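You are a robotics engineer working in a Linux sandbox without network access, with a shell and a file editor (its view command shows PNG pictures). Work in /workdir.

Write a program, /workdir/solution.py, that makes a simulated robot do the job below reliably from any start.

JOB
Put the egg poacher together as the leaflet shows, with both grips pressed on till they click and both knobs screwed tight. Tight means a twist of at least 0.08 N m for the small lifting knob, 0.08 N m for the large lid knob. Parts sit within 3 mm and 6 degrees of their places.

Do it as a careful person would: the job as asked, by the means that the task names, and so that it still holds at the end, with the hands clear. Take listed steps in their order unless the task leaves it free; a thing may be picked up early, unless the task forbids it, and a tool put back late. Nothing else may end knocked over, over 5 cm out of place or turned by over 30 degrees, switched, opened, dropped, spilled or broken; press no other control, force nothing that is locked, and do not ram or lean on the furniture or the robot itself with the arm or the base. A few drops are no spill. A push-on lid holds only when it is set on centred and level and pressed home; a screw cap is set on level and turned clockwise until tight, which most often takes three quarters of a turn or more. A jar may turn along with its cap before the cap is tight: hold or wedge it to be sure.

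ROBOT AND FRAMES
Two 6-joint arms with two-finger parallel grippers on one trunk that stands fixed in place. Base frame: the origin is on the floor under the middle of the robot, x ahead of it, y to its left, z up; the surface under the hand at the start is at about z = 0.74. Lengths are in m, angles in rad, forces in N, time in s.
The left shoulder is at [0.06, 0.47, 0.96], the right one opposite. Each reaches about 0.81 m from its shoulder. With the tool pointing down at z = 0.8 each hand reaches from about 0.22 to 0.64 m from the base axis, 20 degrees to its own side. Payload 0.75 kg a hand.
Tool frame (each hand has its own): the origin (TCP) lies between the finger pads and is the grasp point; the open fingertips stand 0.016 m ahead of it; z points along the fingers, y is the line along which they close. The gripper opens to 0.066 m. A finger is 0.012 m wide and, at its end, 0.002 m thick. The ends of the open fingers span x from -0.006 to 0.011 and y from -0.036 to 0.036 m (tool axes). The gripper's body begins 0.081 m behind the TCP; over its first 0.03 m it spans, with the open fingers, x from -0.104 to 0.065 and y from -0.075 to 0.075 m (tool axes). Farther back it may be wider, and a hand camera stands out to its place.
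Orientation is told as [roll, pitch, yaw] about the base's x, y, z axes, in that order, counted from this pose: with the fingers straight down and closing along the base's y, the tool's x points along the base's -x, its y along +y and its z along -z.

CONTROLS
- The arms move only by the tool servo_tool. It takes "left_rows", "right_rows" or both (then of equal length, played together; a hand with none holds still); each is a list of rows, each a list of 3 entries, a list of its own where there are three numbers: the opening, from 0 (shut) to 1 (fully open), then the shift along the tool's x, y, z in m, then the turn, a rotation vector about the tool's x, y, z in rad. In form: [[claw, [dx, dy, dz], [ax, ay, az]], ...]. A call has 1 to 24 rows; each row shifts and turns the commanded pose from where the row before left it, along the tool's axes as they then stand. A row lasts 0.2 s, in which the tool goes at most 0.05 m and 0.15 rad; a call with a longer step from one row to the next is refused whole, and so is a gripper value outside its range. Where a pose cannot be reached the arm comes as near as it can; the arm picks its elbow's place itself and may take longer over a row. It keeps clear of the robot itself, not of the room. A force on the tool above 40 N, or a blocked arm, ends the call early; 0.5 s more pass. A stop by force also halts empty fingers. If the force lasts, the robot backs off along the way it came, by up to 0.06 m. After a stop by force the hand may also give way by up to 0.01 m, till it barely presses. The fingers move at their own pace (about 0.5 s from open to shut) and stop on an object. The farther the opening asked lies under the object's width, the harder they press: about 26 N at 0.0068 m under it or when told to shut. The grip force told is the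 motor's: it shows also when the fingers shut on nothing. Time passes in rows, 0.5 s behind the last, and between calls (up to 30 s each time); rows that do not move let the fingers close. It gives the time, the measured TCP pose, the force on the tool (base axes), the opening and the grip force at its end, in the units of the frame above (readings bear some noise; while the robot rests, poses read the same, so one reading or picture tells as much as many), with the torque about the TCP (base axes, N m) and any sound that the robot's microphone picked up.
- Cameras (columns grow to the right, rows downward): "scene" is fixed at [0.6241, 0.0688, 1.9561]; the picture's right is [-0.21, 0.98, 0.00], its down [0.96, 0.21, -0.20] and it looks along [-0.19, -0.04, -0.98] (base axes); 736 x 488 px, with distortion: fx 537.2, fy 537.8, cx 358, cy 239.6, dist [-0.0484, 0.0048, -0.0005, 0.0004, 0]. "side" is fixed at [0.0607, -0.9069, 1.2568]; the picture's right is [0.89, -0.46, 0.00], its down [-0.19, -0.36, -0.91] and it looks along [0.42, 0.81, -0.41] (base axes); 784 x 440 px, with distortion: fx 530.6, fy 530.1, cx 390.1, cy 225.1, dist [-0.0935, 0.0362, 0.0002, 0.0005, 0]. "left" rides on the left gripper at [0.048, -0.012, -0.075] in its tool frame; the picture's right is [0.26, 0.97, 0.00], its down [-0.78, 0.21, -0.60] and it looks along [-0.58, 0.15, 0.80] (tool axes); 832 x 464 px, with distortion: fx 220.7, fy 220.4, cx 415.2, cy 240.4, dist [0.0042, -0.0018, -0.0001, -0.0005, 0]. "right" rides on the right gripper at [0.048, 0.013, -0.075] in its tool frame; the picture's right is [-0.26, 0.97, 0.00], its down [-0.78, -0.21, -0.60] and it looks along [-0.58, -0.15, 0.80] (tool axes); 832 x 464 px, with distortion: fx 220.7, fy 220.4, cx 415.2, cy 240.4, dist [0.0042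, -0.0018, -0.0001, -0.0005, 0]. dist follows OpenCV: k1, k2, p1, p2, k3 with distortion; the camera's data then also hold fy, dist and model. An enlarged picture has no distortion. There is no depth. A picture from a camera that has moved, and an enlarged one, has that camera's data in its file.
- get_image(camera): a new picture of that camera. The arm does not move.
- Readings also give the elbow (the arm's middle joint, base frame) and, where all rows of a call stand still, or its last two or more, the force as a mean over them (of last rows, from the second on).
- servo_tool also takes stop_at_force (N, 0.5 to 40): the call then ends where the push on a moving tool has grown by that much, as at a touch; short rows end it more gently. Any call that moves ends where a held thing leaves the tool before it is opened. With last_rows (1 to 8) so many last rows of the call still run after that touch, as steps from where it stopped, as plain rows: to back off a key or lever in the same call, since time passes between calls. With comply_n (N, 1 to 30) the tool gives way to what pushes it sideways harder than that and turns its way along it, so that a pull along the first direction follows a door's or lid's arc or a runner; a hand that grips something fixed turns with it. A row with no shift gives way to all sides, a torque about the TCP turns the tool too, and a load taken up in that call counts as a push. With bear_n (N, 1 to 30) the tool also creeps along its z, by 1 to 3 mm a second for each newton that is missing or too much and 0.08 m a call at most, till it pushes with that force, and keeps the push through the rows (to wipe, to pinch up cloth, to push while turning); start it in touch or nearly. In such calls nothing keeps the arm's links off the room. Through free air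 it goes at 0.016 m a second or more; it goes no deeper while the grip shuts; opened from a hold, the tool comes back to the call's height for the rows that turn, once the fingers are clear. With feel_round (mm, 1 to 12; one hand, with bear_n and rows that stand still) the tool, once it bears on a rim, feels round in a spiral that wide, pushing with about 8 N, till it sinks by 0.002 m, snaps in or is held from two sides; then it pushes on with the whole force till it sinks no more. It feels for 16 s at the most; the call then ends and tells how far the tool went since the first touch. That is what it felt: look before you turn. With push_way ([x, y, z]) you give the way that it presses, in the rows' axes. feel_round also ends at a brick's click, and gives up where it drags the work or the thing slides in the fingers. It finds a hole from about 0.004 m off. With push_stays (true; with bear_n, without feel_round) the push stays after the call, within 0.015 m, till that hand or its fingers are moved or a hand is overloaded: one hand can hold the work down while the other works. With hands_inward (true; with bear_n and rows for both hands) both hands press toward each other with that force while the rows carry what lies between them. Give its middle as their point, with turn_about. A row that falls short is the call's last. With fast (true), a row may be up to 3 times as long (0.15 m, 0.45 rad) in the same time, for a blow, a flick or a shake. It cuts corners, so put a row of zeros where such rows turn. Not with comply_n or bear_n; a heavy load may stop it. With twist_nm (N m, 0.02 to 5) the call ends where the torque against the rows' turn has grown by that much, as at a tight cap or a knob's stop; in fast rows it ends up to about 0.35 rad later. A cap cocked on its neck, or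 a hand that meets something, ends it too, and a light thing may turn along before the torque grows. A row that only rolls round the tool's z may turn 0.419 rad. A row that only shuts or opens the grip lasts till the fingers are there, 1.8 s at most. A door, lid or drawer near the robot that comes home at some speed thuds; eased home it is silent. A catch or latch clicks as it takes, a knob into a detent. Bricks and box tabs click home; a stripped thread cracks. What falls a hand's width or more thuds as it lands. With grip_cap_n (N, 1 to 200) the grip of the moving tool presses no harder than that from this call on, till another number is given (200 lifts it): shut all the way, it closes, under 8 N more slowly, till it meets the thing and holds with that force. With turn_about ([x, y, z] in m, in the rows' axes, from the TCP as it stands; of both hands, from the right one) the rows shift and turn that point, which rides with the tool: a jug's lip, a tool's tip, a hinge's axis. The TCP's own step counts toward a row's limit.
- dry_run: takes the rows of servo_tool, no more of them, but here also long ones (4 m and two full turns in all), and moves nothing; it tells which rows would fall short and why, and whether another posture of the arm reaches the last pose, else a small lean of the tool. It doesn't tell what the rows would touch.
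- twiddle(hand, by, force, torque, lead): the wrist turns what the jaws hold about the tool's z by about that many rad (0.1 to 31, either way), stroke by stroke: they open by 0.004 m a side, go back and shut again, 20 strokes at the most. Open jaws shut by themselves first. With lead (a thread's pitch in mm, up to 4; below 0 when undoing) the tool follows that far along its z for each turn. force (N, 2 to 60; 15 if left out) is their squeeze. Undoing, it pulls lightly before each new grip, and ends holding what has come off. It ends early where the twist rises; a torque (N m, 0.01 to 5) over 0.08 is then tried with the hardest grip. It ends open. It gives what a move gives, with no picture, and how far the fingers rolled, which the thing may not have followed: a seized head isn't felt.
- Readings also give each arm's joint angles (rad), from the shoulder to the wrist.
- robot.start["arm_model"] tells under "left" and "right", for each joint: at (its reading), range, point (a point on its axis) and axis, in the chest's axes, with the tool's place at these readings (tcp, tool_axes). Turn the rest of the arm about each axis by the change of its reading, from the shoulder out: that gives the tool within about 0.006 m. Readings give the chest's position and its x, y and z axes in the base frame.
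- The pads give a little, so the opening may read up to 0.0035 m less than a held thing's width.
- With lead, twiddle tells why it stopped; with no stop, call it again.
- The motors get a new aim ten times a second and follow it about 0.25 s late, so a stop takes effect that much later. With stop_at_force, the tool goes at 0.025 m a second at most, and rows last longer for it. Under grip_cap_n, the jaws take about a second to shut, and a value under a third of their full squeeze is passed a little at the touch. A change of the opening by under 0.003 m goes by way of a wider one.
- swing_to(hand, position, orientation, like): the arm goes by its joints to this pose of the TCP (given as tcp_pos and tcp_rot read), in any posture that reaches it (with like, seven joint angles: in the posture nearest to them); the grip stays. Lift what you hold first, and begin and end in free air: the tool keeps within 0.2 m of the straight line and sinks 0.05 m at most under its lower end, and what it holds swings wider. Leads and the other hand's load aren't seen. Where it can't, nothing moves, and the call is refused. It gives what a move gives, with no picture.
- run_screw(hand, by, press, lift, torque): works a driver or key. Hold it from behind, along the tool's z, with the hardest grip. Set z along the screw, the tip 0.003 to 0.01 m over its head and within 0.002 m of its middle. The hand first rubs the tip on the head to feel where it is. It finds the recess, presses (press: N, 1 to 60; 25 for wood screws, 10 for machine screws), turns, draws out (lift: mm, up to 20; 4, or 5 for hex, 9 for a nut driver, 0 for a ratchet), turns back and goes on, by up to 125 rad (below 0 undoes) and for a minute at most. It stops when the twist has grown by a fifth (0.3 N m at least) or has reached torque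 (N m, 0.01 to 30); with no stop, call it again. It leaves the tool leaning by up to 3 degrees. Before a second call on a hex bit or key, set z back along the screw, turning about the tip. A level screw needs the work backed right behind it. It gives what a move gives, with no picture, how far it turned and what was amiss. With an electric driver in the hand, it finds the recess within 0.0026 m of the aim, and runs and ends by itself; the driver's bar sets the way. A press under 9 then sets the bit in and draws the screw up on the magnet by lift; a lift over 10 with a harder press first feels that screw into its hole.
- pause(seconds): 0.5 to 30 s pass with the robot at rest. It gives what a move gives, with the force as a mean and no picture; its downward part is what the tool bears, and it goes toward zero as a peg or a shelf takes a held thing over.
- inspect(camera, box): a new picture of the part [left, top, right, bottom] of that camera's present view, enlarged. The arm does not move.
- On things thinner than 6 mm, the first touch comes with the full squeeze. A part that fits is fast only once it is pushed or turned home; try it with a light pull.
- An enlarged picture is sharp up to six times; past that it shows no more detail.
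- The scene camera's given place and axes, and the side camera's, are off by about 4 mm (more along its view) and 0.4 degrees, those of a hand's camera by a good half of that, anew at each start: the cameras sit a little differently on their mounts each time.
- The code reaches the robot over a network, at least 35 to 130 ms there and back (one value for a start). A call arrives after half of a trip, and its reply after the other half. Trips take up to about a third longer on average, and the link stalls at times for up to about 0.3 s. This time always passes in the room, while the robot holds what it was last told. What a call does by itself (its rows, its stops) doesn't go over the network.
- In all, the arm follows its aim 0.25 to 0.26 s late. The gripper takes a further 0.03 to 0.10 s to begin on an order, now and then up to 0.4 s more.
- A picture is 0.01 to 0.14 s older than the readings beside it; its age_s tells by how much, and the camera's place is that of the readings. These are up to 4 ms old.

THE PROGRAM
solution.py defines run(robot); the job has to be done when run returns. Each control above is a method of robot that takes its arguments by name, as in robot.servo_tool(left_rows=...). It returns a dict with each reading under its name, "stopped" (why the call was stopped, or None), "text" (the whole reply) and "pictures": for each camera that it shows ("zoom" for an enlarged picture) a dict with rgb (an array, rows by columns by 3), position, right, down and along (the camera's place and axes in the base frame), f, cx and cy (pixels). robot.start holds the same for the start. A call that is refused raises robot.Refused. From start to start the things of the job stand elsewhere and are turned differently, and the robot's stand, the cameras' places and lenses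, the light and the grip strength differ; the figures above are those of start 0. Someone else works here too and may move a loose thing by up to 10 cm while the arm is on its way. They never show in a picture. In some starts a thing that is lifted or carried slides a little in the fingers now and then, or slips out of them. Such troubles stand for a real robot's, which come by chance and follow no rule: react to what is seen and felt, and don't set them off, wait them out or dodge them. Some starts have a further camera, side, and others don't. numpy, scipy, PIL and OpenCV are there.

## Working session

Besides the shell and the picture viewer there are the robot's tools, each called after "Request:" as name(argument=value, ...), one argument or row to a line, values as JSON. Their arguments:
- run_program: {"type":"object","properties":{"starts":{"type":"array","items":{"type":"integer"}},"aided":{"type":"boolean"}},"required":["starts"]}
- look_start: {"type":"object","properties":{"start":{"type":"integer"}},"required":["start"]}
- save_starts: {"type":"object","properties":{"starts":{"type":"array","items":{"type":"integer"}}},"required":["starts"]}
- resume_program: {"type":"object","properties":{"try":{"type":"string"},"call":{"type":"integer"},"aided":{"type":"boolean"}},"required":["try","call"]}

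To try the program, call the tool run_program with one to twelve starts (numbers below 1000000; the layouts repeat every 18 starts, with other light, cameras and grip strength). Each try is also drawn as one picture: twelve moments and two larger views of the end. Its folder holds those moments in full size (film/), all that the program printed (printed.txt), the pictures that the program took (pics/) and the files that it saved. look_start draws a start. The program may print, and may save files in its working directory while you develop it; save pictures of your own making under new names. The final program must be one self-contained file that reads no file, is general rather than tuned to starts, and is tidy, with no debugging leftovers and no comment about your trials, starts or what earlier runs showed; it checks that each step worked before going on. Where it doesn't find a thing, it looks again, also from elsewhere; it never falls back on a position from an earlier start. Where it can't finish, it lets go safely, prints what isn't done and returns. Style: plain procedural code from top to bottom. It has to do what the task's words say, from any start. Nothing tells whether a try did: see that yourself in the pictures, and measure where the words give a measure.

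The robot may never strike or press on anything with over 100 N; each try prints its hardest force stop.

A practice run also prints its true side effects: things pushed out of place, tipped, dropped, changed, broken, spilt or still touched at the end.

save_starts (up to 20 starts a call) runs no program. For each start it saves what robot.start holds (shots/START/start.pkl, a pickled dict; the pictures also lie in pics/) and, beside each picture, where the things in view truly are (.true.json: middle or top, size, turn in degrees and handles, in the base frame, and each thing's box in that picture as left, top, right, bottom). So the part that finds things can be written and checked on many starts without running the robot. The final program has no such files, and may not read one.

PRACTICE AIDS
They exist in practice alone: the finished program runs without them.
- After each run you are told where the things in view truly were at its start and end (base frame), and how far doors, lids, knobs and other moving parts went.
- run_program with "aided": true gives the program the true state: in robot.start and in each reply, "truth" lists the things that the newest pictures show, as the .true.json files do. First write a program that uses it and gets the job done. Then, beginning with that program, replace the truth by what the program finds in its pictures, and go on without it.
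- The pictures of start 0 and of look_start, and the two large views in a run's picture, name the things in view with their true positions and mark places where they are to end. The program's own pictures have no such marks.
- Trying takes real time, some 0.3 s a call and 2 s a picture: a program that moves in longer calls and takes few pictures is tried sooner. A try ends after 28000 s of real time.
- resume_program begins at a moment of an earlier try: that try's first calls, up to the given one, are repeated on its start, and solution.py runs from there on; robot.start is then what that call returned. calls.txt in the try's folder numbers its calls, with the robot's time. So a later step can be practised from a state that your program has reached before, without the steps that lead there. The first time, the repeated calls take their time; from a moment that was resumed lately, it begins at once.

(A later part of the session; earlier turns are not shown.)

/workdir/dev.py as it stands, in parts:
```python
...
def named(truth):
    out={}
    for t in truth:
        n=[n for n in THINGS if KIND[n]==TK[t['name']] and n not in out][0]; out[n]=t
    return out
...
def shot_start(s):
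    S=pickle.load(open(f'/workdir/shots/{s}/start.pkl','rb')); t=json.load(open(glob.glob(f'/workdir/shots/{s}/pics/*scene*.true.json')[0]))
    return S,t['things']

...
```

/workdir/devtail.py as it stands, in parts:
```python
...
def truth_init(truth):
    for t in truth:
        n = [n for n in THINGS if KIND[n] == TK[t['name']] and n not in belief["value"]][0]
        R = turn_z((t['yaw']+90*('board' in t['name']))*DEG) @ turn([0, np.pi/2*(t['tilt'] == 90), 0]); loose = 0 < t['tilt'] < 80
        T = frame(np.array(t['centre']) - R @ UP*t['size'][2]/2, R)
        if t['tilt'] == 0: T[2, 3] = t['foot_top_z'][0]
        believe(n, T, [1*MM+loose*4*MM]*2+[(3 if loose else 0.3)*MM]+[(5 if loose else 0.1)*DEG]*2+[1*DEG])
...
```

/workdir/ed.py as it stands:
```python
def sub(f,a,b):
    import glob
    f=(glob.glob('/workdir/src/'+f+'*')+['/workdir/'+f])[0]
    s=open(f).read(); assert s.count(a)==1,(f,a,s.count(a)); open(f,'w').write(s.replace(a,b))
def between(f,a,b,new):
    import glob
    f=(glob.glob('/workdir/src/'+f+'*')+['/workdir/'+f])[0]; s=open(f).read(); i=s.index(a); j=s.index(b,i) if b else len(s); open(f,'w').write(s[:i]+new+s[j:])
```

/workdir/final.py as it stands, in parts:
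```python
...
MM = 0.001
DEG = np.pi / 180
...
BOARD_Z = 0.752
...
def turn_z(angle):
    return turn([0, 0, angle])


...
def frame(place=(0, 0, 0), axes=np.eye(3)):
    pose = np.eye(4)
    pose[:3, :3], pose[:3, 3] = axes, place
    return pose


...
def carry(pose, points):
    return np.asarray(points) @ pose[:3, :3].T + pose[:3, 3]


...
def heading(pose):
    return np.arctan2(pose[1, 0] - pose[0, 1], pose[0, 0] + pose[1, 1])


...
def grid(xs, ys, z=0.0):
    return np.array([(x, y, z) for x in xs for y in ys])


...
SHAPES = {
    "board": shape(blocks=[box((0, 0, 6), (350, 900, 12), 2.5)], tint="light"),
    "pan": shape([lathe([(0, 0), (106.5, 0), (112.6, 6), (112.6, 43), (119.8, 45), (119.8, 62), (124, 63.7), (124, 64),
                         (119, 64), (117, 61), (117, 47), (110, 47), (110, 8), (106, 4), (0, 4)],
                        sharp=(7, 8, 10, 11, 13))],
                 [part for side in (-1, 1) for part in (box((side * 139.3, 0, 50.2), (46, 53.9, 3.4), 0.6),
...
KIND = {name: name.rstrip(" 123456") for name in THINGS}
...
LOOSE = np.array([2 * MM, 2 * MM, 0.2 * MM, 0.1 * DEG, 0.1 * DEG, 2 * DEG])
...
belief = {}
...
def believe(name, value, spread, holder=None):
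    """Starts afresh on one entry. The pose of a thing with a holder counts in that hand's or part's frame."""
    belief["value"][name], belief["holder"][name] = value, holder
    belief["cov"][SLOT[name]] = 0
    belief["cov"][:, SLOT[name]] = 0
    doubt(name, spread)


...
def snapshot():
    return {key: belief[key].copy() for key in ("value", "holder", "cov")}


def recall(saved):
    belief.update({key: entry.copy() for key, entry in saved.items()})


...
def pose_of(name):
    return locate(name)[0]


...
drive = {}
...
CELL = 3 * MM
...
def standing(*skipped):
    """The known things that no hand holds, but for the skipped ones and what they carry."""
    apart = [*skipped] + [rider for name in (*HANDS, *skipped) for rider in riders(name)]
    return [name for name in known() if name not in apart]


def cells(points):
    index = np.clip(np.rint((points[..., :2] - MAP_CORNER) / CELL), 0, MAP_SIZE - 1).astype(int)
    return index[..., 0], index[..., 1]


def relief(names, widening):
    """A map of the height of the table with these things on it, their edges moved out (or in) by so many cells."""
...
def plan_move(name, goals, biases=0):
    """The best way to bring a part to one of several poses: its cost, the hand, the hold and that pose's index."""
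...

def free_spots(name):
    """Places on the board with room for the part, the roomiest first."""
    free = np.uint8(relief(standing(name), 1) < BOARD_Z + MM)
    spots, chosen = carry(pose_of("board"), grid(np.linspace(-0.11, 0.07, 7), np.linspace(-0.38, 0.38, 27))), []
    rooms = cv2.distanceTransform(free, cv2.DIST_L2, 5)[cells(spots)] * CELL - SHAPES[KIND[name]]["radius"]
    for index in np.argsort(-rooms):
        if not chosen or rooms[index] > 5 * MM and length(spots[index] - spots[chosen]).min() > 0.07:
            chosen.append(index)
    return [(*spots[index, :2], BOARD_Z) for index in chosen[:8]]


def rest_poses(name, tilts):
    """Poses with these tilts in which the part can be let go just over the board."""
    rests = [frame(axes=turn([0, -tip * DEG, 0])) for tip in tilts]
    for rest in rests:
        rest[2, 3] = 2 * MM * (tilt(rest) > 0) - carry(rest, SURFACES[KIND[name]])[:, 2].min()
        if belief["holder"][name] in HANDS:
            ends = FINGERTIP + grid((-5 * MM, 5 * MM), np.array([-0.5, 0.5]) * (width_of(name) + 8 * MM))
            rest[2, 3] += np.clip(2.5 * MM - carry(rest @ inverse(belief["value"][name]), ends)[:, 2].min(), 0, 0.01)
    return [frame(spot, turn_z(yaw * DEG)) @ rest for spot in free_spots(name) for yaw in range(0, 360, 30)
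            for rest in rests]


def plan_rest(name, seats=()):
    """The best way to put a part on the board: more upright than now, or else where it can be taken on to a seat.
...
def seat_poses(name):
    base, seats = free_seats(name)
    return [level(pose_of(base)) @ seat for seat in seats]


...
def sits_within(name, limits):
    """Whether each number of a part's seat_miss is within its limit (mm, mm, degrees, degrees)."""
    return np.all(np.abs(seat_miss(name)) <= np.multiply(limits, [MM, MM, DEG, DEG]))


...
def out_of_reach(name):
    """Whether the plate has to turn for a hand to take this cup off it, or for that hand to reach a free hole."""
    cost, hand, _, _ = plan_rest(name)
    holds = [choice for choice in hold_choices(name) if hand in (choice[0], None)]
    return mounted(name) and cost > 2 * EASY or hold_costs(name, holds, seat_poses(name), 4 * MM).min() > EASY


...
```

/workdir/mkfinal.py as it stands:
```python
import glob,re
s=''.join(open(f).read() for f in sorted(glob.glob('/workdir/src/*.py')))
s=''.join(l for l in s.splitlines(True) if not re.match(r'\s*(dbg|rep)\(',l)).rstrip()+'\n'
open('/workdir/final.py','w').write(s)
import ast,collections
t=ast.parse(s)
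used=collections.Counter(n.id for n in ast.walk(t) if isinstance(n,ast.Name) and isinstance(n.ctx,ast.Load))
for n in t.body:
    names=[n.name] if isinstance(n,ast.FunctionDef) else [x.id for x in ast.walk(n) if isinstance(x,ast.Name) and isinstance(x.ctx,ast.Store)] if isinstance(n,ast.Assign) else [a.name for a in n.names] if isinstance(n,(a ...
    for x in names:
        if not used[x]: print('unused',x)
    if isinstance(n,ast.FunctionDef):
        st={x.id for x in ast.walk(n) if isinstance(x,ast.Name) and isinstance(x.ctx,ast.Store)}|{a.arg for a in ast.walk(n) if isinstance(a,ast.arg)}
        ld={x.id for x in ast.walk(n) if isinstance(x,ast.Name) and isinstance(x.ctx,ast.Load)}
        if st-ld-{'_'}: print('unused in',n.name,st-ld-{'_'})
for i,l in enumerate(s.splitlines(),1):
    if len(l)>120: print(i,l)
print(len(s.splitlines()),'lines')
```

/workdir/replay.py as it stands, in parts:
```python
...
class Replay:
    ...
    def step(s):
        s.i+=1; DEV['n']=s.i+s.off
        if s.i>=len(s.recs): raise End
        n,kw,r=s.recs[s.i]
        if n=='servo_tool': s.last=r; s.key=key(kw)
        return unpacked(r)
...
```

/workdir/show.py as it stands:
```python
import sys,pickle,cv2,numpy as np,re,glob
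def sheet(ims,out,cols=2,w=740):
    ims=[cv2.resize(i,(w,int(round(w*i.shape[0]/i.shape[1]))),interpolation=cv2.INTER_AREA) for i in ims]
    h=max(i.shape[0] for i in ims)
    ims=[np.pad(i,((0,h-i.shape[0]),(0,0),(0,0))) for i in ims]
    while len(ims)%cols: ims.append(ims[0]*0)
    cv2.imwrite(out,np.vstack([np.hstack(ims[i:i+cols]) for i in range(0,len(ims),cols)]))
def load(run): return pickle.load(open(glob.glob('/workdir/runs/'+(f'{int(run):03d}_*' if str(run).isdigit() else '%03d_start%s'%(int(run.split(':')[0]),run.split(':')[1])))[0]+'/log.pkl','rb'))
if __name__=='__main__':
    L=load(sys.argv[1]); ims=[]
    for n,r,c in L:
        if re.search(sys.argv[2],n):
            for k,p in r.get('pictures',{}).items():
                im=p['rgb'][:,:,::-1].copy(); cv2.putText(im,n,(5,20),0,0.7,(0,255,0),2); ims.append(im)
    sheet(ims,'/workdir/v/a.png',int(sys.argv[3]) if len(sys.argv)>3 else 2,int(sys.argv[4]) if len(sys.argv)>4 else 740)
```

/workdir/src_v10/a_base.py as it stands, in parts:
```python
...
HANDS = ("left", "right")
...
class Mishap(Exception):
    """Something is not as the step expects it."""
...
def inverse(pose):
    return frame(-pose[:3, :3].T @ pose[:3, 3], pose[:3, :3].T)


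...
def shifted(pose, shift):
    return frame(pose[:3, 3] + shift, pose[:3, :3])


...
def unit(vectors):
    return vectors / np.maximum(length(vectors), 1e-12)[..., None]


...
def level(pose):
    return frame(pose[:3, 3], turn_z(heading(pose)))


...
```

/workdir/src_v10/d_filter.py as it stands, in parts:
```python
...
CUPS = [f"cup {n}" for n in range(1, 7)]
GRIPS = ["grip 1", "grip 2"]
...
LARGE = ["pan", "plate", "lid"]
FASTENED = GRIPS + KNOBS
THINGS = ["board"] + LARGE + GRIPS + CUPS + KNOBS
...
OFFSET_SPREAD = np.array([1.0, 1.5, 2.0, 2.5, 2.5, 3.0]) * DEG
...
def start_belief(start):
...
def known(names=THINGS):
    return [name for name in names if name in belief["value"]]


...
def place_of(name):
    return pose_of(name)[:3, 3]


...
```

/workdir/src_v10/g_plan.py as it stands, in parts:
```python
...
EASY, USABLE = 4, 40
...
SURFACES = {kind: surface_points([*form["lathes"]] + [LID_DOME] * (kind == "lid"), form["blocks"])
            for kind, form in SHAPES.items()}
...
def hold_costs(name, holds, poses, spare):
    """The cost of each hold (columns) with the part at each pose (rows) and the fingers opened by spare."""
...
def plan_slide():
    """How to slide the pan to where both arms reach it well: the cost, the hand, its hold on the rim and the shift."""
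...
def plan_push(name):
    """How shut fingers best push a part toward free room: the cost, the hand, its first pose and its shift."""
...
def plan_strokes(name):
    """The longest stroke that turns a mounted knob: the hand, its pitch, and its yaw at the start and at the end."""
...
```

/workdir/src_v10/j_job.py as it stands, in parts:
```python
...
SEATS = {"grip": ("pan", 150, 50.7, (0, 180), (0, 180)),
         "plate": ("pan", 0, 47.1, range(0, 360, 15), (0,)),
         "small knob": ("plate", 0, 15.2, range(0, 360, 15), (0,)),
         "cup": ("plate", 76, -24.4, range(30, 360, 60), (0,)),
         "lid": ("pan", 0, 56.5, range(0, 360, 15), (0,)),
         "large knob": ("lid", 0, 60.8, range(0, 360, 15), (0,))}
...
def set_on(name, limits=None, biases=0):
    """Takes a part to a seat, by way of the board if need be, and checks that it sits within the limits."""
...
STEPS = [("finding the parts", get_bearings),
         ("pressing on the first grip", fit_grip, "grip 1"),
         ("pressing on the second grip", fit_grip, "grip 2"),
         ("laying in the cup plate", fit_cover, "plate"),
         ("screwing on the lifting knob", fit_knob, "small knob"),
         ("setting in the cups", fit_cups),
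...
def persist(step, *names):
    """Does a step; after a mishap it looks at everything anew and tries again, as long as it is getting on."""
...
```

View /workdir/runs/032_start713255/film.png

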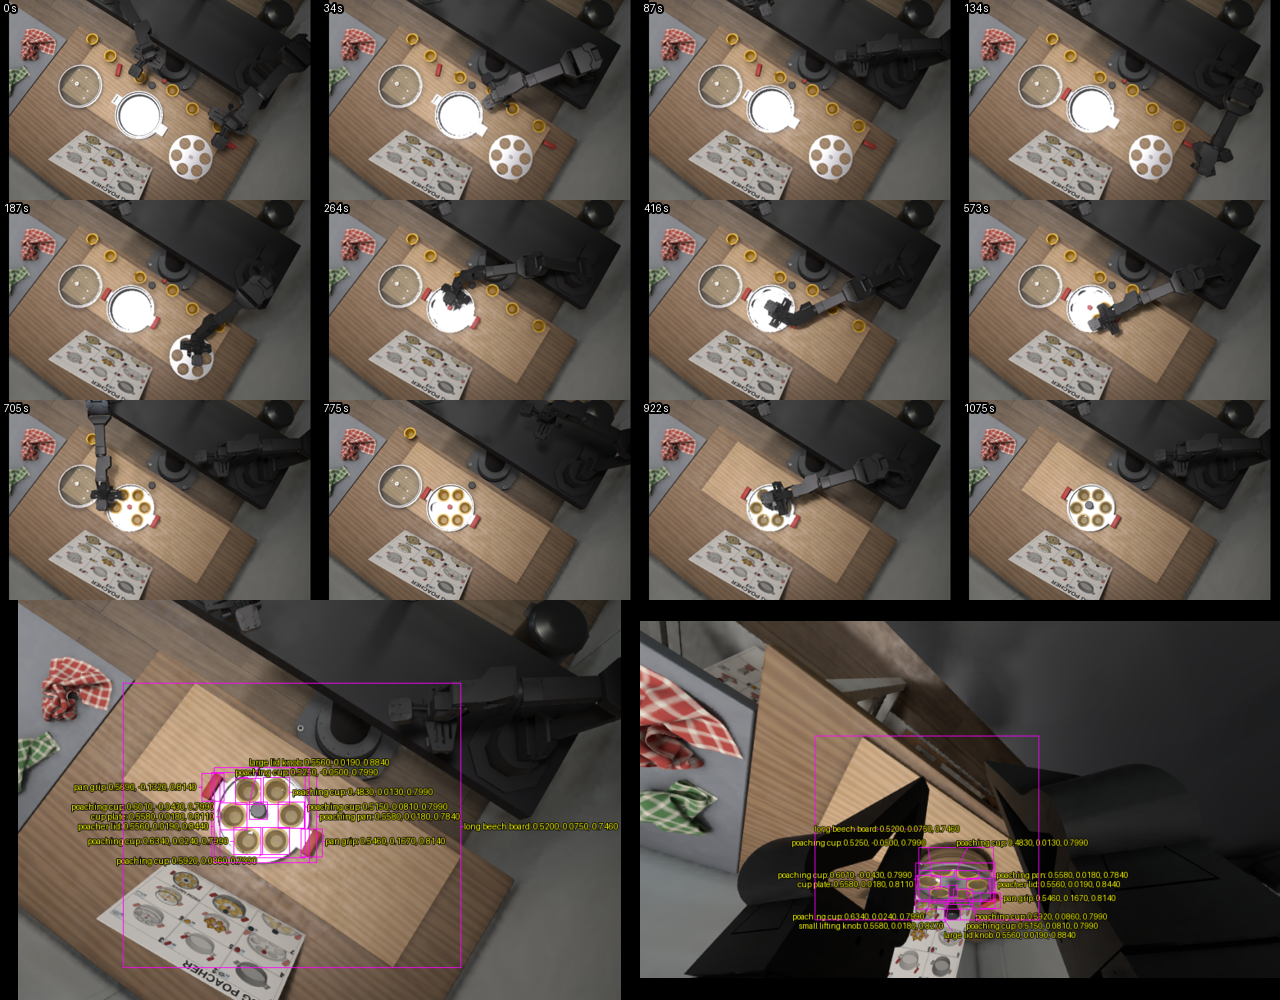

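```bash
cd /workdir
python3 - <<'E'
from ed import *
between('g','def free_spots(','def rest_poses(','''def free_spots(name):
    """Places with room for the part: the best one in each of nine strips across the board, near ones preferred."""
    free = np.uint8(relief(standing(name), 1) < BOARD_Z + MM)
    spots = carry(pose_of("board"), grid(np.linspace(-0.11, 0.07, 7), np.linspace(-0.38, 0.38, 27)))
    spots = spots.reshape(7, 9, 3, 3).swapaxes(0, 1).reshape(9, -1, 3)
    rooms = cv2.distanceTransform(free, cv2.DIST_L2, 5)[cells(spots)] * CELL - SHAPES[KIND[name]]["radius"]
    best = np.arange(9), np.argmax(rooms.clip(max=0.04) - 0.05 * np.abs(spots[..., 0] - 0.42), 1)
    return [(x, y, BOARD_Z) for x, y, _ in spots[best][rooms[best] >= min(5 * MM, rooms[best].max())]]


''')
E
cat > t14.py <<'E'
from dev import *
st=pickle.load(open('runs/032_start713255/ck_fit_lid.pkl','rb')); belief.update(st['belief']); drive.update(st['drive'])
for x,y,yaw in ((.36,-.401,0),(.337,-.434,3),(.368,-.418,-22),(.36,-.401,90),(.36,-.401,180),(.36,-.401,-90)):
  for k in (0,1,2):
    believe('cup 2',frame([x,y,.74],turn_z(yaw*DEG)),LOOSE)
    sv=snapshot(); belief['value']['plate']=belief['value']['plate']@frame(axes=turn_z(k*60*DEG))
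    t=time.time(); n='cup 2'; pm=plan_move(n,seat_poses(n)); c,h,_,g=plan_rest(n,seat_poses(n)); o=out_of_reach(n)
    belief['value'][n]=g; pm2=plan_move(n,seat_poses(n))
    print(yaw,k,'hole',seat_poses(n)[0][:2,3],'direct %.1f'%pm[0],'oor',o,'rest %.1f'%c,h,g[:2,3],round(heading(g)/DEG),'then %.1f'%pm2[0],pm2[1],'%.1fs'%(time.time()-t)); recall(sv)
print(np.round(free_spots('cup 2'),2)[:,:2].tolist(), np.round(free_spots('lid'),2)[:,:2].tolist())
E
python3 t14.py
```

```text
0 0 hole [ 0.53 -0.05] direct 1.3 oor False rest 0.0 right [ 0.41 -0.25] -150 then 1.0 right 2.1s
0 1 hole [ 0.61 -0.04] direct inf oor False rest 0.0 right [ 0.41 -0.25] -150 then 1.8 right 2.1s
0 2 hole [0.64 0.02] direct inf oor True rest 0.0 right [ 0.41 -0.25] 180 then inf right 2.2s
3 0 hole [ 0.53 -0.05] direct 24.7 oor False rest 0.0 right [ 0.41 -0.25] -150 then 1.0 right 1.8s
3 1 hole [ 0.61 -0.04] direct inf oor False rest 0.0 right [ 0.41 -0.25] -150 then 1.8 right 1.8s
3 2 hole [0.64 0.02] direct inf oor True rest 0.0 right [ 0.41 -0.25] 180 then inf right 1.9s
-22 0 hole [ 0.53 -0.05] direct 33.7 oor False rest 0.0 right [ 0.41 -0.25] -150 then 1.0 right 1.9s
-22 1 hole [ 0.61 -0.04] direct inf oor False rest 0.0 right [ 0.41 -0.25] -150 then 1.8 right 1.9s
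-22 2 hole [0.64 0.02] direct inf oor True rest 0.0 right [ 0.41 -0.25] 180 then inf right 2.0s
90 0 hole [ 0.53 -0.05] direct 1.0 oor False rest 0.0 right [ 0.41 -0.25] -150 then 1.0 right 2.1s
90 1 hole [ 0.61 -0.04] direct 13.8 oor False rest 0.0 right [ 0.41 -0.25] -150 then 1.8 right 2.2s
90 2 hole [0.64 0.02] direct inf oor True rest 0.0 right [ 0.41 -0.25] 90 then inf right 2.2s
180 0 hole [ 0.53 -0.05] direct 1.0 oor False rest 0.0 right [ 0.41 -0.25] -150 then 1.0 right 2.1s
180 1 hole [ 0.61 -0.04] direct 2.0 oor False rest 0.0 right [ 0.41 -0.25] -150 then 1.8 right 2.2s
180 2 hole [0.64 0.02] direct inf oor True rest 0.0 right [ 0.41 -0.25] 90 then inf right 2.2s
-90 0 hole [ 0.53 -0.05] direct 2.1 oor False rest 0.2 right [ 0.41 -0.25] -150 then 1.0 right 1.4s
-90 1 hole [ 0.61 -0.04] direct inf oor False rest 0.2 right [ 0.41 -0.25] -150 then 1.8 right 1.4s
-90 2 hole [0.64 0.02] direct inf oor True rest 0.2 right [ 0.41 -0.25] 180 then inf right 1.5s
[[0.41, -0.25], [0.41, -0.22], [0.41, -0.13], [0.41, 0.19], [0.41, 0.22], [0.41, 0.31], [0.41, 0.4]] [[0.53, -0.3], [0.41, -0.22], [0.41, 0.28], [0.41, 0.34], [0.41, 0.4]]
```

```bash
cd /workdir && cat > t15.py <<'E'
from dev import *
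rel=collections.defaultdict(list); boards=[]
for s in range(18):
    S,t=shot_start(s); T=named(t); b=np.array(T['board']['centre']); boards.append((*b[:2],T['board']['yaw']))
    for n,x in T.items(): rel[KIND[n]].append(np.array(x['centre'])[:2]-b[:2])
print(np.array(boards).round(3).tolist())
for k,v in rel.items():
    v=np.array(v); print(k,len(v),'x',np.percentile(v[:,0],[0,10,50,90,100]).round(3).tolist(),'|y|',np.percentile(abs(v[:,1]),[0,10,50,90,100]).round(3).tolist())
E
python3 t15.py
```

```text
[[0.478, 0.033, -91.0], [0.463, 0.006, -90.0], [0.469, 0.002, -88.0], [0.47, 0.025, -90.0], [0.428, 0.077, -90.0], [0.52, 0.075, -90.0], [0.47, 0.025, -90.0], [0.484, 0.024, -88.0], [0.479, 0.062, -90.0], [0.465, 0.02, -90.0], [0.477, 0.023, -92.0], [0.483, 0.005, -89.0], [0.467, 0.025, -89.0], [0.478, 0.017, -88.0], [0.52, 0.025, -90.0], [0.52, 0.025, -90.0], [0.466, 0.003, -91.0], [0.47, 0.025, -90.0]]
pan 18 x [0.045, 0.045, 0.045, 0.049, 0.085] |y| [0.0, 0.0, 0.0, 0.003, 0.037]
plate 18 x [0.02, 0.044, 0.077, 0.109, 0.12] |y| [0.294, 0.314, 0.356, 0.405, 0.425]
cup 108 x [-0.171, -0.159, -0.129, -0.123, -0.001] |y| [0.006, 0.114, 0.215, 0.337, 0.498]
lid 18 x [0.034, 0.049, 0.082, 0.113, 0.119] |y| [0.318, 0.32, 0.376, 0.409, 0.424]
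grip 36 x [-0.196, -0.165, -0.145, -0.086, -0.065] |y| [0.203, 0.383, 0.444, 0.498, 0.543]
small knob 18 x [-0.201, -0.192, -0.13, 0.008, 0.098] |y| [0.005, 0.014, 0.064, 0.247, 0.3]
large knob 18 x [-0.167, -0.158, -0.13, -0.119, 0.04] |y| [0.02, 0.029, 0.036, 0.16, 0.389]
board 18 x [0.0, 0.0, 0.0, 0.0, 0.0] |y| [0.0, 0.0, 0.0, 0.0, 0.0]
```

```bash
cd /workdir && cat > plansim.py <<'E'
"""plansim.py a b: planner alone on random layouts"""
from dev import *
import copy
ST=pickle.load(open('runs/032_start713255/ck_get_bearings.pkl','rb'))
LOG=[]
def foot(n,pose):
    p=carry(pose,SURFACES[KIND[n]])[:,:2]; return cv2.convexHull(np.float32(p+0.006*unit(p-p.mean(0))))
def layout(seed):
    R=np.random.default_rng(seed); belief.update(copy.deepcopy(ST['belief'])); drive.update(ST['drive'])
    for h in HANDS: belief['value'][h][:6]=R.normal(0,1,6)*OFFSET_SPREAD*[.5,.5,.7,1,1,1]
    B=frame([R.choice([R.uniform(.42,.52),.52]),R.uniform(-.02,.08),.74],turn_z(R.uniform(-2,2)*DEG)); believe('board',B,LOOSE)
    nom={'pan':(.045,0,-90),'plate':(.045,.315,-90),'lid':(.045,-.318,0),'grip 1':(-.125,.405,90),'grip 2':(-.125,-.405,-90),'small knob':(-.13,.036,0),'large knob':(-.13,-.036,0)}
    nom.update({c:(-.128,y,90*np.sign(y)) for c,y in zip(CUPS,(.315,.215,.115,-.115,-.215,-.315))})
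    P={n:B@frame([x,y,.012],turn_z(a*DEG)) for n,(x,y,a) in nom.items()}
    for n in R.permutation(list(nom)):
        if R.random()<(0.15 if n=='pan' else .85 if n in LARGE+GRIPS else .6):
            for _ in range(50):
                d=R.uniform(-1,1,2)*([.075,.11] if n in LARGE[1:] else [.04,.04] if n=='pan' else [.08,.14] if R.random()<.8 else [.2,.3])
                x,y=nom[n][0]+d[0],nom[n][1]+d[1]
                p=B@frame([x,y,.012*(abs(x)<.175 and abs(y)<.45)],turn_z(R.uniform(-np.pi,np.pi) if n!='pan' else (-90+R.uniform(-5,5))*DEG))
                if x<(-.175 if n in CUPS else -.2) or x>.12 or abs(y)>(.5 if n in CUPS else .545): continue
                if all(cv2.intersectConvexConvex(foot(n,p),foot(m,P[m]))[0]<=0 for m in nom if m!=n): P[n]=p; break
    for n in nom: believe(n,P[n],LOOSE)
def survey(*a): pass
def find_slot(n): pass
def glance(*a,**k): return []
def recover(): pass
def deliver(hand,name,hold,base,seat):
    c=hold_costs(name,[(hand,hold,0)],[pose_of(name),(level(pose_of(base)) if base else frame())@seat],8*MM)[:,0]
    if not base or c.sum()>8: LOG.append('%s%s(%s %.0f+%.0f)'%('' if base else 'rest:',name,hand[0],*c))
    believe(name,seat,LOOSE,base)
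def fetch_pan():
    cost,hand,hold,shift=plan_slide()
    if cost<=2*EASY: belief['value']['pan']=shifted(pose_of('pan'),shift); LOG.append('slide%s'%np.round(shift[:2]/MM))
def turn_cover(knob,angle):
    plan_strokes(knob); n=SEATS[knob][0]; belief['value'][n]=belief['value'][n]@frame(axes=turn_z(-angle)); LOG.append('T')
def push_free(name):
    cost,hand,pose,shift=plan_push(name); LOG.append('PUSH %s %.0f at %s'%(name,cost,place_of(name)[:2]))
    if cost>USABLE or name in LARGE: raise Mishap('no hand can move the '+name)
    belief['value'][name]=shifted(pose_of(name),0.65*shift)
def fit_knob(name):
    set_on(name,(3,8.5,8,180)); p=plan_strokes(name)
    if p[2]-p[3]<55*DEG: LOG.append('stroke%.0f'%((p[2]-p[3])/DEG))
def print(*a):
    LOG.append('!'+a[0][13:])
if __name__=='__main__':
  for seed in eval(sys.argv[1]):
    layout(seed); LOG.clear()
    try:
        for _,step,*names in STEPS[1:-1]: persist(globals()[step.__name__],*names)
    except Mishap as m: LOG.insert(0,'FAILED %s'%m)
    sys.stdout.write('%d %s %s\n'%(seed,place_of('board')[:2],' '.join(LOG)[:260])); sys.stdout.flush()
E
(timeout 570 python3 plansim.py 'range(0,60,2)' > /tmp/a.txt 2>&1 & timeout 570 python3 plansim.py 'range(1,60,2)' > /tmp/b.txt 2>&1; wait); sort -n /tmp/a.txt /tmp/b.txt
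```

```text
                                      ~~~~~~~^^^^^^^^^^^^^^^^^^^^^^^^^^^^^^^^^
                                      ~~~~~~~^^^^^^^^^^^^^^^^^^^^^^^^^^^^^^^^^
            ~~~~~^^^^^^^^^
            ~~~~~^^^^^^^^^
    find_slot(name)
    find_slot(name)
    for _,step,*names in STEPS[1:-1]: persist(globals()[step.__name__],*names)
    for _,step,*names in STEPS[1:-1]: persist(globals()[step.__name__],*names)
    park(OTHER[hand])
    park(OTHER[hand])
    reply = drive["robot"].servo_tool(**options, **{hand + "_rows": rows[first:first + 24]})
    reply = drive["robot"].servo_tool(**options, **{hand + "_rows": rows[first:first + 24]})
    return follow(hand, [joints_for(hand, pose) for pose in path], **options)
    return follow(hand, [joints_for(hand, pose) for pose in path], **options)
    return play(hand, aims, **options)
    return play(hand, aims, **options)
    return step(*names)
    return step(*names)
    stand_upright(name)
    stand_upright(name)
    travel(hand, tool_pose(place, np.arctan2(y, x)), 0.96)
    travel(hand, tool_pose(place, np.arctan2(y, x)), 0.96)
    ~~~~^^^^^^^^^^^^^
    ~~~~^^^^^^^^^^^^^
    ~~~~~~^^^^^^^^^^^^^^^^^^^^^^^^^^^^^^^^^^^^^^^^^^^^^^^^
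    ~~~~~~^^^^^^^^^^^^^^^^^^^^^^^^^^^^^^^^^^^^^^^^^^^^^^^^
    ~~~~~~~~~^^^^^^
    ~~~~~~~~~^^^^^^
    ~~~~~~~~~~~~~^^^^^^
    ~~~~~~~~~~~~~^^^^^^
  File "/workdir/plansim.py", line 50, in <module>
  File "/workdir/plansim.py", line 50, in <module>
  File "/workdir/src/f_motion.py", line 150, in travel
  File "/workdir/src/f_motion.py", line 150, in travel
  File "/workdir/src/f_motion.py", line 157, in park
  File "/workdir/src/f_motion.py", line 157, in park
  File "/workdir/src/f_motion.py", line 65, in play
  File "/workdir/src/f_motion.py", line 65, in play
  File "/workdir/src/f_motion.py", line 96, in follow
  File "/workdir/src/f_motion.py", line 96, in follow
  File "/workdir/src/j_job.py", line 107, in find_slot
  File "/workdir/src/j_job.py", line 107, in find_slot
  File "/workdir/src/j_job.py", line 132, in stand_upright
  File "/workdir/src/j_job.py", line 132, in stand_upright
  File "/workdir/src/j_job.py", line 142, in fit_grip
  File "/workdir/src/j_job.py", line 142, in fit_grip
  File "/workdir/src/j_job.py", line 372, in persist
  File "/workdir/src/j_job.py", line 372, in persist
KeyError: 'robot'
KeyError: 'robot'
Traceback (most recent call last):
Traceback (most recent call last):
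```

```bash
cd /workdir && sed -i "s/^from dev import \*/exec(open('dev.py').read())/" plansim.py
(timeout 560 python3 plansim.py 'range(0,60,2)' > /tmp/a.txt 2>&1 & timeout 560 python3 plansim.py 'range(1,60,2)' > /tmp/b.txt 2>&1; wait); cat /tmp/a.txt /tmp/b.txt | tail -70
```

```text
0 [0.52 0.05] T cup 4(r 0+13) T
2 [0.52 0.02] T cup 4(r 0+12) T cup 5(r 0+12)
4 [0.46 0.08] FAILED no hand can move the grip 2 PUSH grip 2 41 at [ 0.28 -0.29] ! no hand can move the grip 2. PUSH grip 2 41 at [ 0.28 -0.29] ! no hand can move the grip 2. PUSH grip 2 41 at [ 0.28 -0.29] ! no hand can move the grip 2. PUSH grip 2 41 at [ 0.28 -0.29] ! no
6 [ 0.52 -0.02] T
8 [0.44 0.06] T T
10 [0.52 0.06] slide[-10. -20.] T cup 4(r 0+13) cup 5(r 1+13) T rest:cup 6(r 0+0) cup 6(r 0+13)
12 [0.52 0.02] FAILED no hand can move the grip 1 PUSH grip 1 84 at [0.44 0.47] ! no hand can move the grip 1. PUSH grip 1 84 at [0.44 0.47] ! no hand can move the grip 1. PUSH grip 1 84 at [0.44 0.47] ! no hand can move the grip 1. PUSH grip 1 84 at [0.44 0.47] ! no hand ca
14 [0.52 0.02] T cup 5(r 0+13) cup 4(r 1+7) T rest:cup 6(r 0+0) cup 6(r 0+13)
16 [0.52 0.05] T cup 4(r 0+13) T cup 5(r 0+13)
18 [0.52 0.07] slide[-30. -30.] T T
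20 [ 0.52 -0.01] T cup 3(l 0+12) T
22 [0.52 0.  ] cup 4(r 0+12) T cup 5(r 0+12)
24 [0.52 0.04] cup 6(r 1+13) T rest:cup 4(r 0+0) cup 4(r 0+13)
26 [0.52 0.  ] T cup 3(l 0+12) T
28 [0.5  0.08] FAILED the cups do not sit true slide[-30. -30.] T T T T T T T T T T T T T T T T T T T ! the cups do not sit true. T T T T T T T T T T T T T T T T T T T T T T T T ! the cups do not sit true. T T T T T T T T T T T T T T T T T T T T T T T T ! the cups do not sit
30 [0.52 0.03] FAILED no hand can move the grip 2 PUSH grip 2 59 at [ 0.4  -0.43] ! no hand can move the grip 2. PUSH grip 2 59 at [ 0.4  -0.43] ! no hand can move the grip 2. PUSH grip 2 59 at [ 0.4  -0.43] ! no hand can move the grip 2. PUSH grip 2 59 at [ 0.4  -0.43] ! no
32 [0.48 0.02] T T
34 [0.5  0.07] FAILED no hand can move the grip 2 slide[-20. -30.] PUSH grip 2 69 at [ 0.38 -0.39] ! no hand can move the grip 2. PUSH grip 2 69 at [ 0.38 -0.39] ! no hand can move the grip 2. PUSH grip 2 69 at [ 0.38 -0.39] ! no hand can move the grip 2. PUSH grip 2 69 at [
36 [0.52 0.  ] FAILED the cups do not sit true rest:grip 2(r 36+0) T cup 2(l 0+12) T T T T T T T T T T T T T T T T T T ! the cups do not sit true. T T T T T T T T T T T T T T T T T T T T T T T T ! the cups do not sit true. T T T T T T T T T T T T T T T T T T T T T T T T ! th
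38 [0.46 0.02] T
40 [0.52 0.01] T T
42 [0.48 0.02] T
44 [0.52 0.05] FAILED no hand can move the grip 2 slide[-80.  20.] PUSH grip 2 43 at [ 0.33 -0.32] ! no hand can move the grip 2. PUSH grip 2 43 at [ 0.33 -0.32] ! no hand can move the grip 2. PUSH grip 2 43 at [ 0.33 -0.32] ! no hand can move the grip 2. PUSH grip 2 43 at [
46 [0.52 0.02] slide[-30. -20.] T T
48 [ 0.47 -0.  ] T T
50 [ 0.52 -0.01] T T
52 [0.43 0.08] PUSH grip 2 29 at [ 0.26 -0.37] T T rest:cup 5(r 1+0)
54 [0.43 0.06] T
56 [0.52 0.07] FAILED no hand can move the grip 1 slide[-20. -40.] PUSH grip 1 66 at [0.37 0.51] ! no hand can move the grip 1. PUSH grip 1 66 at [0.37 0.51] ! no hand can move the grip 1. PUSH grip 1 66 at [0.37 0.51] ! no hand can move the grip 1. PUSH grip 1 66 at [0.37 0
58 [0.52 0.01] T T T
1 [0.45 0.01] rest:grip 1(l 33+0) T T
3 [0.52 0.05] FAILED no hand can move the small knob slide[-60.   0.] PUSH grip 1 5 at [0.4  0.59] PUSH small knob 1046 at [0.4 0. ] ! no hand can move the small knob. PUSH small knob 1046 at [0.4 0. ] ! no hand can move the small knob. PUSH small knob 1046 at [0.4 0. ] ! n
5 [0.46 0.07] T cup 6(r 0+10) T cup 5(r 1+7)
7 [0.52 0.03] cup 4(r 0+12) cup 6(r 0+10) T cup 5(r 0+12)
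9 [0.42 0.08] PUSH cup 4 3 at [0.31 0.05] cup 4(l 2+12)
11 [ 0.52 -0.01] PUSH grip 1 7 at [0.33 0.44] T cup 4(r 0+12) T rest:cup 6(r 0+0)
13 [0.52 0.06] FAILED no hand can move the small knob slide[-20. -20.] PUSH small knob 1193 at [0.45 0.03] ! no hand can move the small knob. PUSH small knob 1193 at [0.45 0.03] ! no hand can move the small knob. PUSH small knob 1193 at [0.45 0.03] ! no hand can move the sma
15 [0.52 0.02] T cup 4(r 0+12) T T
17 [ 0.52 -0.02] rest:grip 1(l 13+0) cup 3(l 0+12) T
19 [0.46 0.05] T T
21 [0.52 0.07] T cup 3(l 1+7) slide[-60. -10.] T
23 [0.43 0.01] rest:grip 2(r 28+1) T T
25 [ 0.46 -0.01] rest:grip 2(r 36+0) T T
27 [0.51 0.01] PUSH grip 1 24 at [0.37 0.47] ! no hand can bring the grip 1 to its place. PUSH grip 1 7 at [0.34 0.47] T T T T
29 [0.52 0.04] cup 4(r 0+13) cup 3(l 0+12) T cup 6(r 1+13) T rest:cup 5(r 0+0) cup 5(r 0+15)
31 [0.49 0.02] T T
33 [ 0.52 -0.02] PUSH grip 1 26 at [0.39 0.44] ! no hand can bring the grip 1 to its place. PUSH grip 1 10 at [0.36 0.44] T cup 3(l 0+12) T
35 [ 0.52 -0.02] T cup 3(l 0+12) T
37 [0.44 0.05] PUSH cup 2 27 at [0.38 0.24] T T
39 [0.52 0.  ] T
41 [0.45 0.04] rest:grip 2(r 27+0) T rest:cup 4(r 0+0)
43 [0.52 0.02] rest:grip 2(r 39+0) T cup 5(r 0+10) T cup 6(r 1+10)
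45 [0.52 0.08] slide[-20. -40.] PUSH grip 2 23 at [ 0.33 -0.24] grip 2(r 29+0) T cup 5(r 0+12) T cup 4(r 0+12)
47 [0.52 0.04] T cup 5(r 0+13) T cup 6(r 1+13)
49 [0.52 0.07] slide[-30. -30.] cup 6(r 0+10) cup 4(l 1+15) T
51 [0.52 0.02] FAILED no hand can move the grip 2 PUSH grip 2 44 at [ 0.48 -0.43] ! no hand can move the grip 2. PUSH grip 2 44 at [ 0.48 -0.43] ! no hand can move the grip 2. PUSH grip 2 44 at [ 0.48 -0.43] ! no hand can move the grip 2. PUSH grip 2 44 at [ 0.48 -0.43] ! no
53 [ 0.48 -0.  ] T T
55 [ 0.42 -0.01] FAILED no hand can move the grip 1 PUSH grip 1 79 at [0.3  0.44] ! no hand can move the grip 1. PUSH grip 1 79 at [0.3  0.44] ! no hand can move the grip 1. PUSH grip 1 79 at [0.3  0.44] ! no hand can move the grip 1. PUSH grip 1 79 at [0.3  0.44] ! no hand ca
57 [0.52 0.03] cup 4(r 0+13) cup 5(r 0+13) T cup 6(r 1+13)
59 [0.43 0.06] T T
```

```bash
cd /workdir && cat > t16.py <<'E'
exec(open('plansim.py').read().split("def survey")[0])
from scipy.spatial import cKDTree
def gaps():
    P={n:carry(pose_of(n),SURFACES[KIND[n]])[:,:2] for n in THINGS[1:]}
    return {n:min((cKDTree(P[m]).query(P[n])[0].min()/MM,KIND[m]) for m in P if m!=n) for n in P}
G=collections.defaultdict(list)
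for s in range(18):
    S,t=shot_start(s); start_belief(S); truth_init(t)
    for n,g in gaps().items(): G[KIND[n]].append('%03.0f%s'%(g[0],g[1][:2]))
for k,v in G.items(): print(k,' '.join(x.lstrip('0') for x in sorted(v)[:22]))
ims=[]
for seed in (4,12,30,34,44,56,51,55,3,13,28,36):
    layout(seed); h=relief(known(),0)[50:280,30:470]; im=cv2.applyColorMap(np.uint8((h-.74)/.085*255),cv2.COLORMAP_VIRIDIS)[::-1,::-1].copy(); cv2.putText(im,str(seed),(5,20),0,.7,(255,255,255),2); ims.append(im)
sheet(ims,'v/a.png',3,520)
E
python3 t16.py
```

```text
pan 20sm 21pl 32li 32li 33li 33pl 33sm 35la 35la 35la 35la 35la 38cu 38la 38pl 49cu 49cu 60cu
plate 21pa 23gr 26cu 33pa 38pa 40gr 40sm 41cu 43gr 45pa 55cu 57cu 58pa 67cu 70cu 77pa 90cu 96gr
lid 15cu 28cu 32la 32pa 33pa 52pa 53cu 53gr 62cu 64cu 65cu 70cu 70gr 73cu 77la 78cu 82cu 92pa
grip 21cu 23pl 25cu 25cu 26cu 30cu 31li 38sm 39cu 39cu 42cu 42cu 43pl 44cu 44cu 46cu 46cu 47la 49pl 55li 69cu 70li
cup 15li 19sm 20sm 21gr 24cu 24cu 24la 24la 24la 24la 24la 24la 24la 24la 24la 24la 24sm 25gr 25gr 26cu 26cu 26cu
small knob 19cu 20cu 20la 20pa 24cu 26cu 26cu 27cu 31cu 31cu 31cu 31cu 31cu 32cu 32la 33pa 36cu 40la
large knob 20sm 24cu 24cu 24cu 24cu 24cu 24cu 24cu 24cu 24cu 28cu 31cu 32cu 32cu 32li 38cu 38pa 48cu
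```

View /workdir/v/a.png

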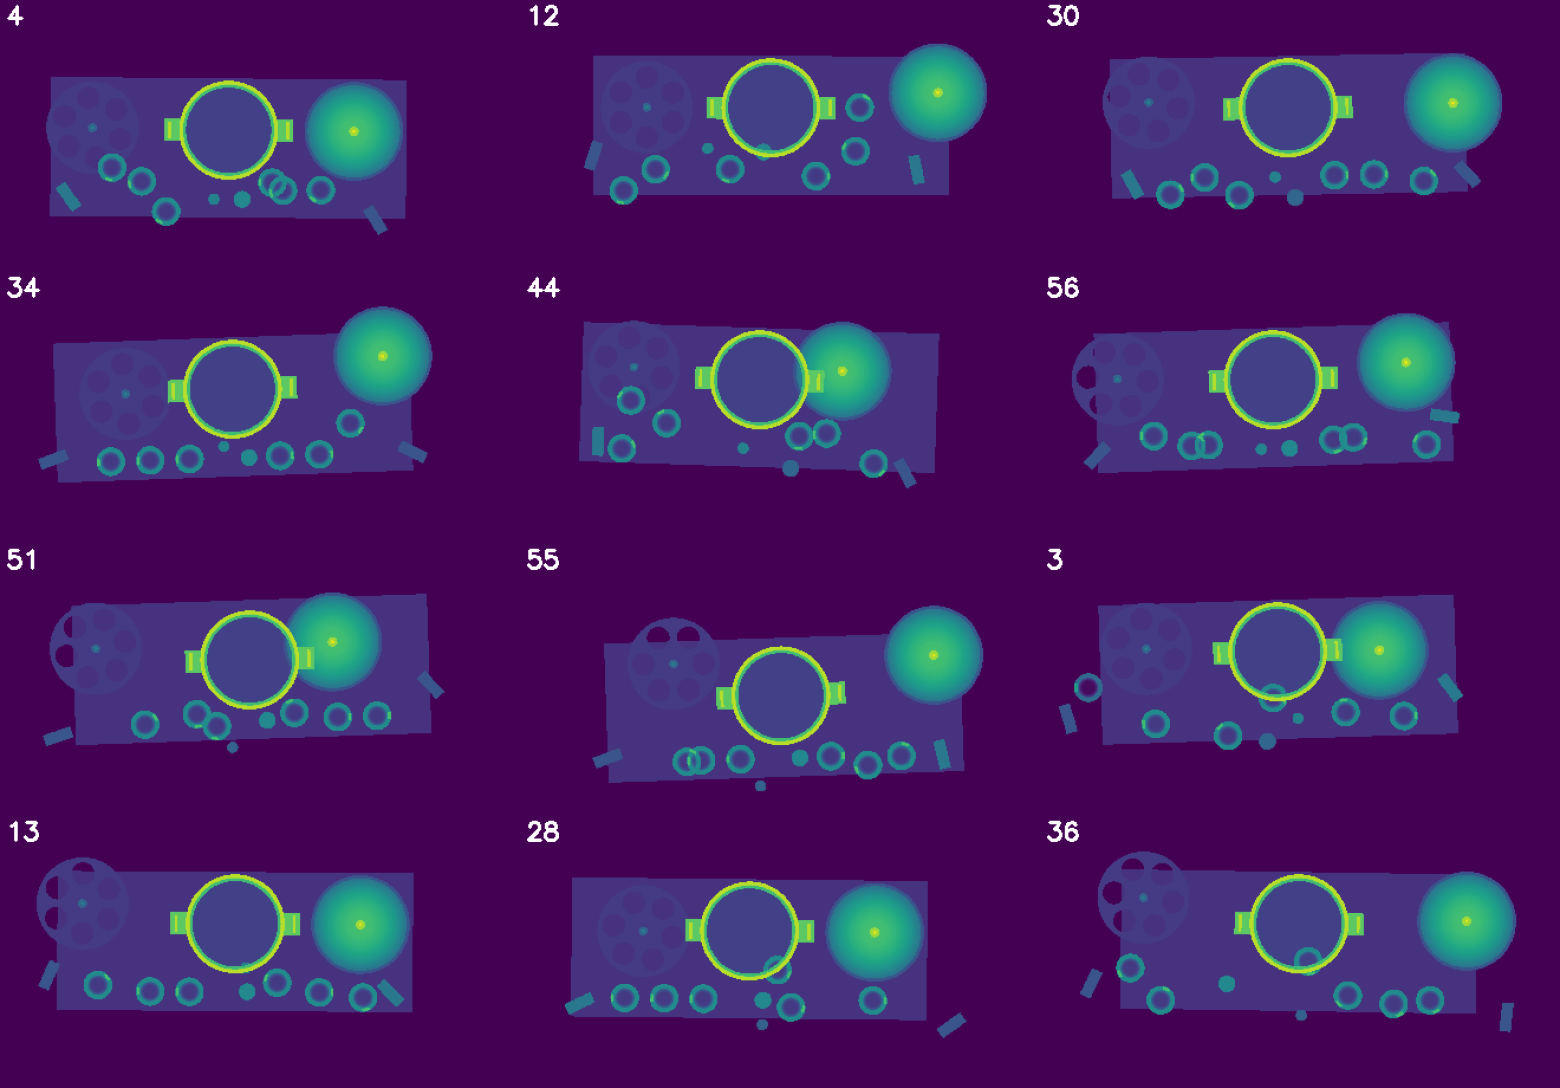

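```bash
cd /workdir && python3 - <<'E'
from ed import *
sub('plansim.py','np.float32(p+0.006*unit(p-p.mean(0)))','np.float32(1000*(p+0.007*unit(p-p.mean(0))))')
sub('plansim.py',"                if x<(-.175","""                q=carry(inverse(B)@p,SURFACES[KIND[n]])
                if np.any((abs(q[:,0])<.178)&(abs(q[:,1])<.453)): p[2,3]=.752
                if x<(-.175""")
E
(timeout 560 python3 plansim.py 'range(0,120,2)' > /tmp/a.txt 2>&1 & timeout 560 python3 plansim.py 'range(1,120,2)' > /tmp/b.txt 2>&1; wait); cat /tmp/a.txt /tmp/b.txt | wc -l;  cat /tmp/a.txt /tmp/b.txt | grep -E "FAIL|PUSH|!|stroke|[2-9][0-9]\+|\+[2-9][0-9]|Error"
```

```text
120
58 [0.52 0.01] rest:grip 1(l 35+0) T cup 4(r 0+12) T
25 [ 0.46 -0.01] rest:grip 2(r 36+0) T T
73 [ 0.52 -0.  ] rest:grip 1(l 26+0) T cup 4(r 0+12) T
```

```bash
cd /workdir && python3 - <<'E'
from ed import *
sub('plansim.py',"    for n in nom: believe(n,P[n],LOOSE)\n","""    MOVED.clear()
    for n in R.permutation(LARGE+FASTENED)[:3*(seed>=1000)]:
        for _ in range(50):
            p=shifted(P[n],R.uniform(.05,.1)*turn_z(R.uniform(0,7))[:,0]); q=carry(inverse(B)@p,SURFACES[KIND[n]]); c=q.mean(0)
            p[2,3]=.752 if np.any((abs(q[:,0])<.178)&(abs(q[:,1])<.453)) else .74
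            if c[0]>-.2 and c[0]<.16 and abs(q[:,1]).max()<.58 and not np.any((q[:,0]>.2)&(abs(q[:,1])<.3)) and all(cv2.intersectConvexConvex(foot(n,p),foot(m,P[m]))[0]<=0 for m in nom if m!=n): P[n]=p; MOVED.append('%s%s'%(n,p[:2,3])); break
    for n in nom: believe(n,P[n],LOOSE)
MOVED=[]
""")
sub('plansim.py',"layout(seed); LOG.clear()","layout(seed); LOG[:]=MOVED")
E
(timeout 560 python3 plansim.py 'range(1000,1160,2)' > /tmp/a.txt 2>&1 & timeout 560 python3 plansim.py 'range(1001,1160,2)' > /tmp/b.txt 2>&1; wait); cat /tmp/a.txt /tmp/b.txt | wc -l;  cat /tmp/a.txt /tmp/b.txt | grep -E "FAIL|PUSH|!|stroke|[2-9][0-9]\+|\+[2-9][0-9]|Error"
```

```text
142
1000 [0.52 0.05] plate[0.6  0.35] pan[ 0.59 -0.02] large knob[0.45 0.07] slide[ 0. 20.] rest:grip 1(l 21+0) T cup 2(l 0+13) cup 4(r 0+15) cup 5(r 0+10) T cup 6(r 0+13)
1026 [0.51 0.05] plate[0.58 0.41] large knob[0.33 0.01] grip 2[ 0.42 -0.45] PUSH grip 1 6 at [0.33 0.48] cup 4(r 0+15) T cup 6(r 1+13)
1032 [0.42 0.07] small knob[0.25 0.13] grip 1[0.24 0.56] pan[0.49 0.15] slide[-20. -60.] PUSH grip 2 7 at [ 0.25 -0.42] grip 2(r 36+1) T T
1036 [ 0.52 -0.02] grip 1[0.48 0.46] large knob[ 0.33 -0.03] pan[ 0.56 -0.07] slide[-20.  40.] T T PUSH cup 3 1 at [0.44 0.1 ] cup 3(r 17+15)
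1040 [ 0.51 -0.01] grip 1[0.42 0.44] small knob[ 0.36 -0.06] large knob[ 0.31 -0.08] PUSH grip 2 5 at [ 0.33 -0.55] cup 1(l 0+12) T
1054 [0.52 0.07] grip 1[0.37 0.53] plate[0.55 0.42] large knob[ 0.36 -0.01] slide[ 40. -80.] stroke50 T cup 2(l 1+10) cup 3(l 0+16) cup 5(r 1+16) T cup 6(r 0+12) rest:cup 4(r 0+0) cup 4(r 0+16) slide[-50.   0.]
1082 [0.45 0.07] plate[0.52 0.46] grip 2[ 0.31 -0.38] lid[ 0.51 -0.33] rest:grip 1(l 33+0) T T
1094 [0.44 0.05] lid[ 0.55 -0.34] large knob[0.27 0.05] PUSH grip 1 6 at [0.34 0.59] T
1118 [0.52 0.06] plate[0.55 0.43] lid[ 0.61 -0.34] grip 1[0.34 0.6 ] slide[-10. -50.] PUSH grip 1 5 at [0.34 0.6 ] T T cup 3(r 0+12)
1122 [0.44 0.07] grip 1[0.26 0.55] large knob[ 0.33 -0.03] lid[ 0.54 -0.3 ] rest:grip 1(l 24+1) T
1136 [0.52 0.02] plate[0.54 0.49] lid[ 0.56 -0.37] grip 1[0.38 0.55] rest:grip 1(l 27+0) T cup 5(r 0+13) T
1033 [ 0.52 -0.02] grip 2[ 0.44 -0.55] pan[0.55 0.06] lid[ 0.58 -0.28] slide[-10. -40.] rest:grip 1(l 26+0) T
1045 [0.52 0.05] FAILED no hand can move the grip 1 plate[0.55 0.4 ] grip 1[0.51 0.62] lid[ 0.63 -0.39] slide[-10. -80.] PUSH grip 1 6 at [0.51 0.62] ! no hand can bring the grip 1 to its place. PUSH grip 1 7 at [0.54 0.62] ! no hand can bring the grip 1 to its place. PUSH gri
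1053 [0.52 0.03] grip 1[0.57 0.58] plate[0.57 0.42] pan[0.59 0.13] slide[-50. -90.] rest:grip 1(l 33+0) T T
1071 [0.52 0.04] FAILED no hand can move the grip 1 grip 1[0.48 0.6 ] plate[0.61 0.39] PUSH grip 1 6 at [0.48 0.6 ] ! no hand can bring the grip 1 to its place. PUSH grip 1 6 at [0.51 0.6 ] ! no hand can bring the grip 1 to its place. PUSH grip 1 6 at [0.54 0.6 ] ! no hand can
1093 [0.47 0.02] pan[ 0.53 -0.04] large knob[ 0.28 -0.01] grip 1[0.32 0.48] PUSH grip 1 4 at [0.32 0.48] T T
1101 [ 0.52 -0.01] large knob[ 0.34 -0.1 ] small knob[ 0.38 -0.02] lid[ 0.59 -0.35] PUSH grip 1 5 at [0.42 0.53] T cup 3(l 0+12) T
1103 [0.52 0.01] grip 2[ 0.38 -0.55] lid[ 0.6  -0.31] large knob[0.35 0.01] rest:grip 2(r 36+0) T cup 4(r 0+12) T
1135 [ 0.47 -0.01] plate[0.54 0.38] small knob[0.35 0.01] T T rest:cup 5(r 37+0)
```

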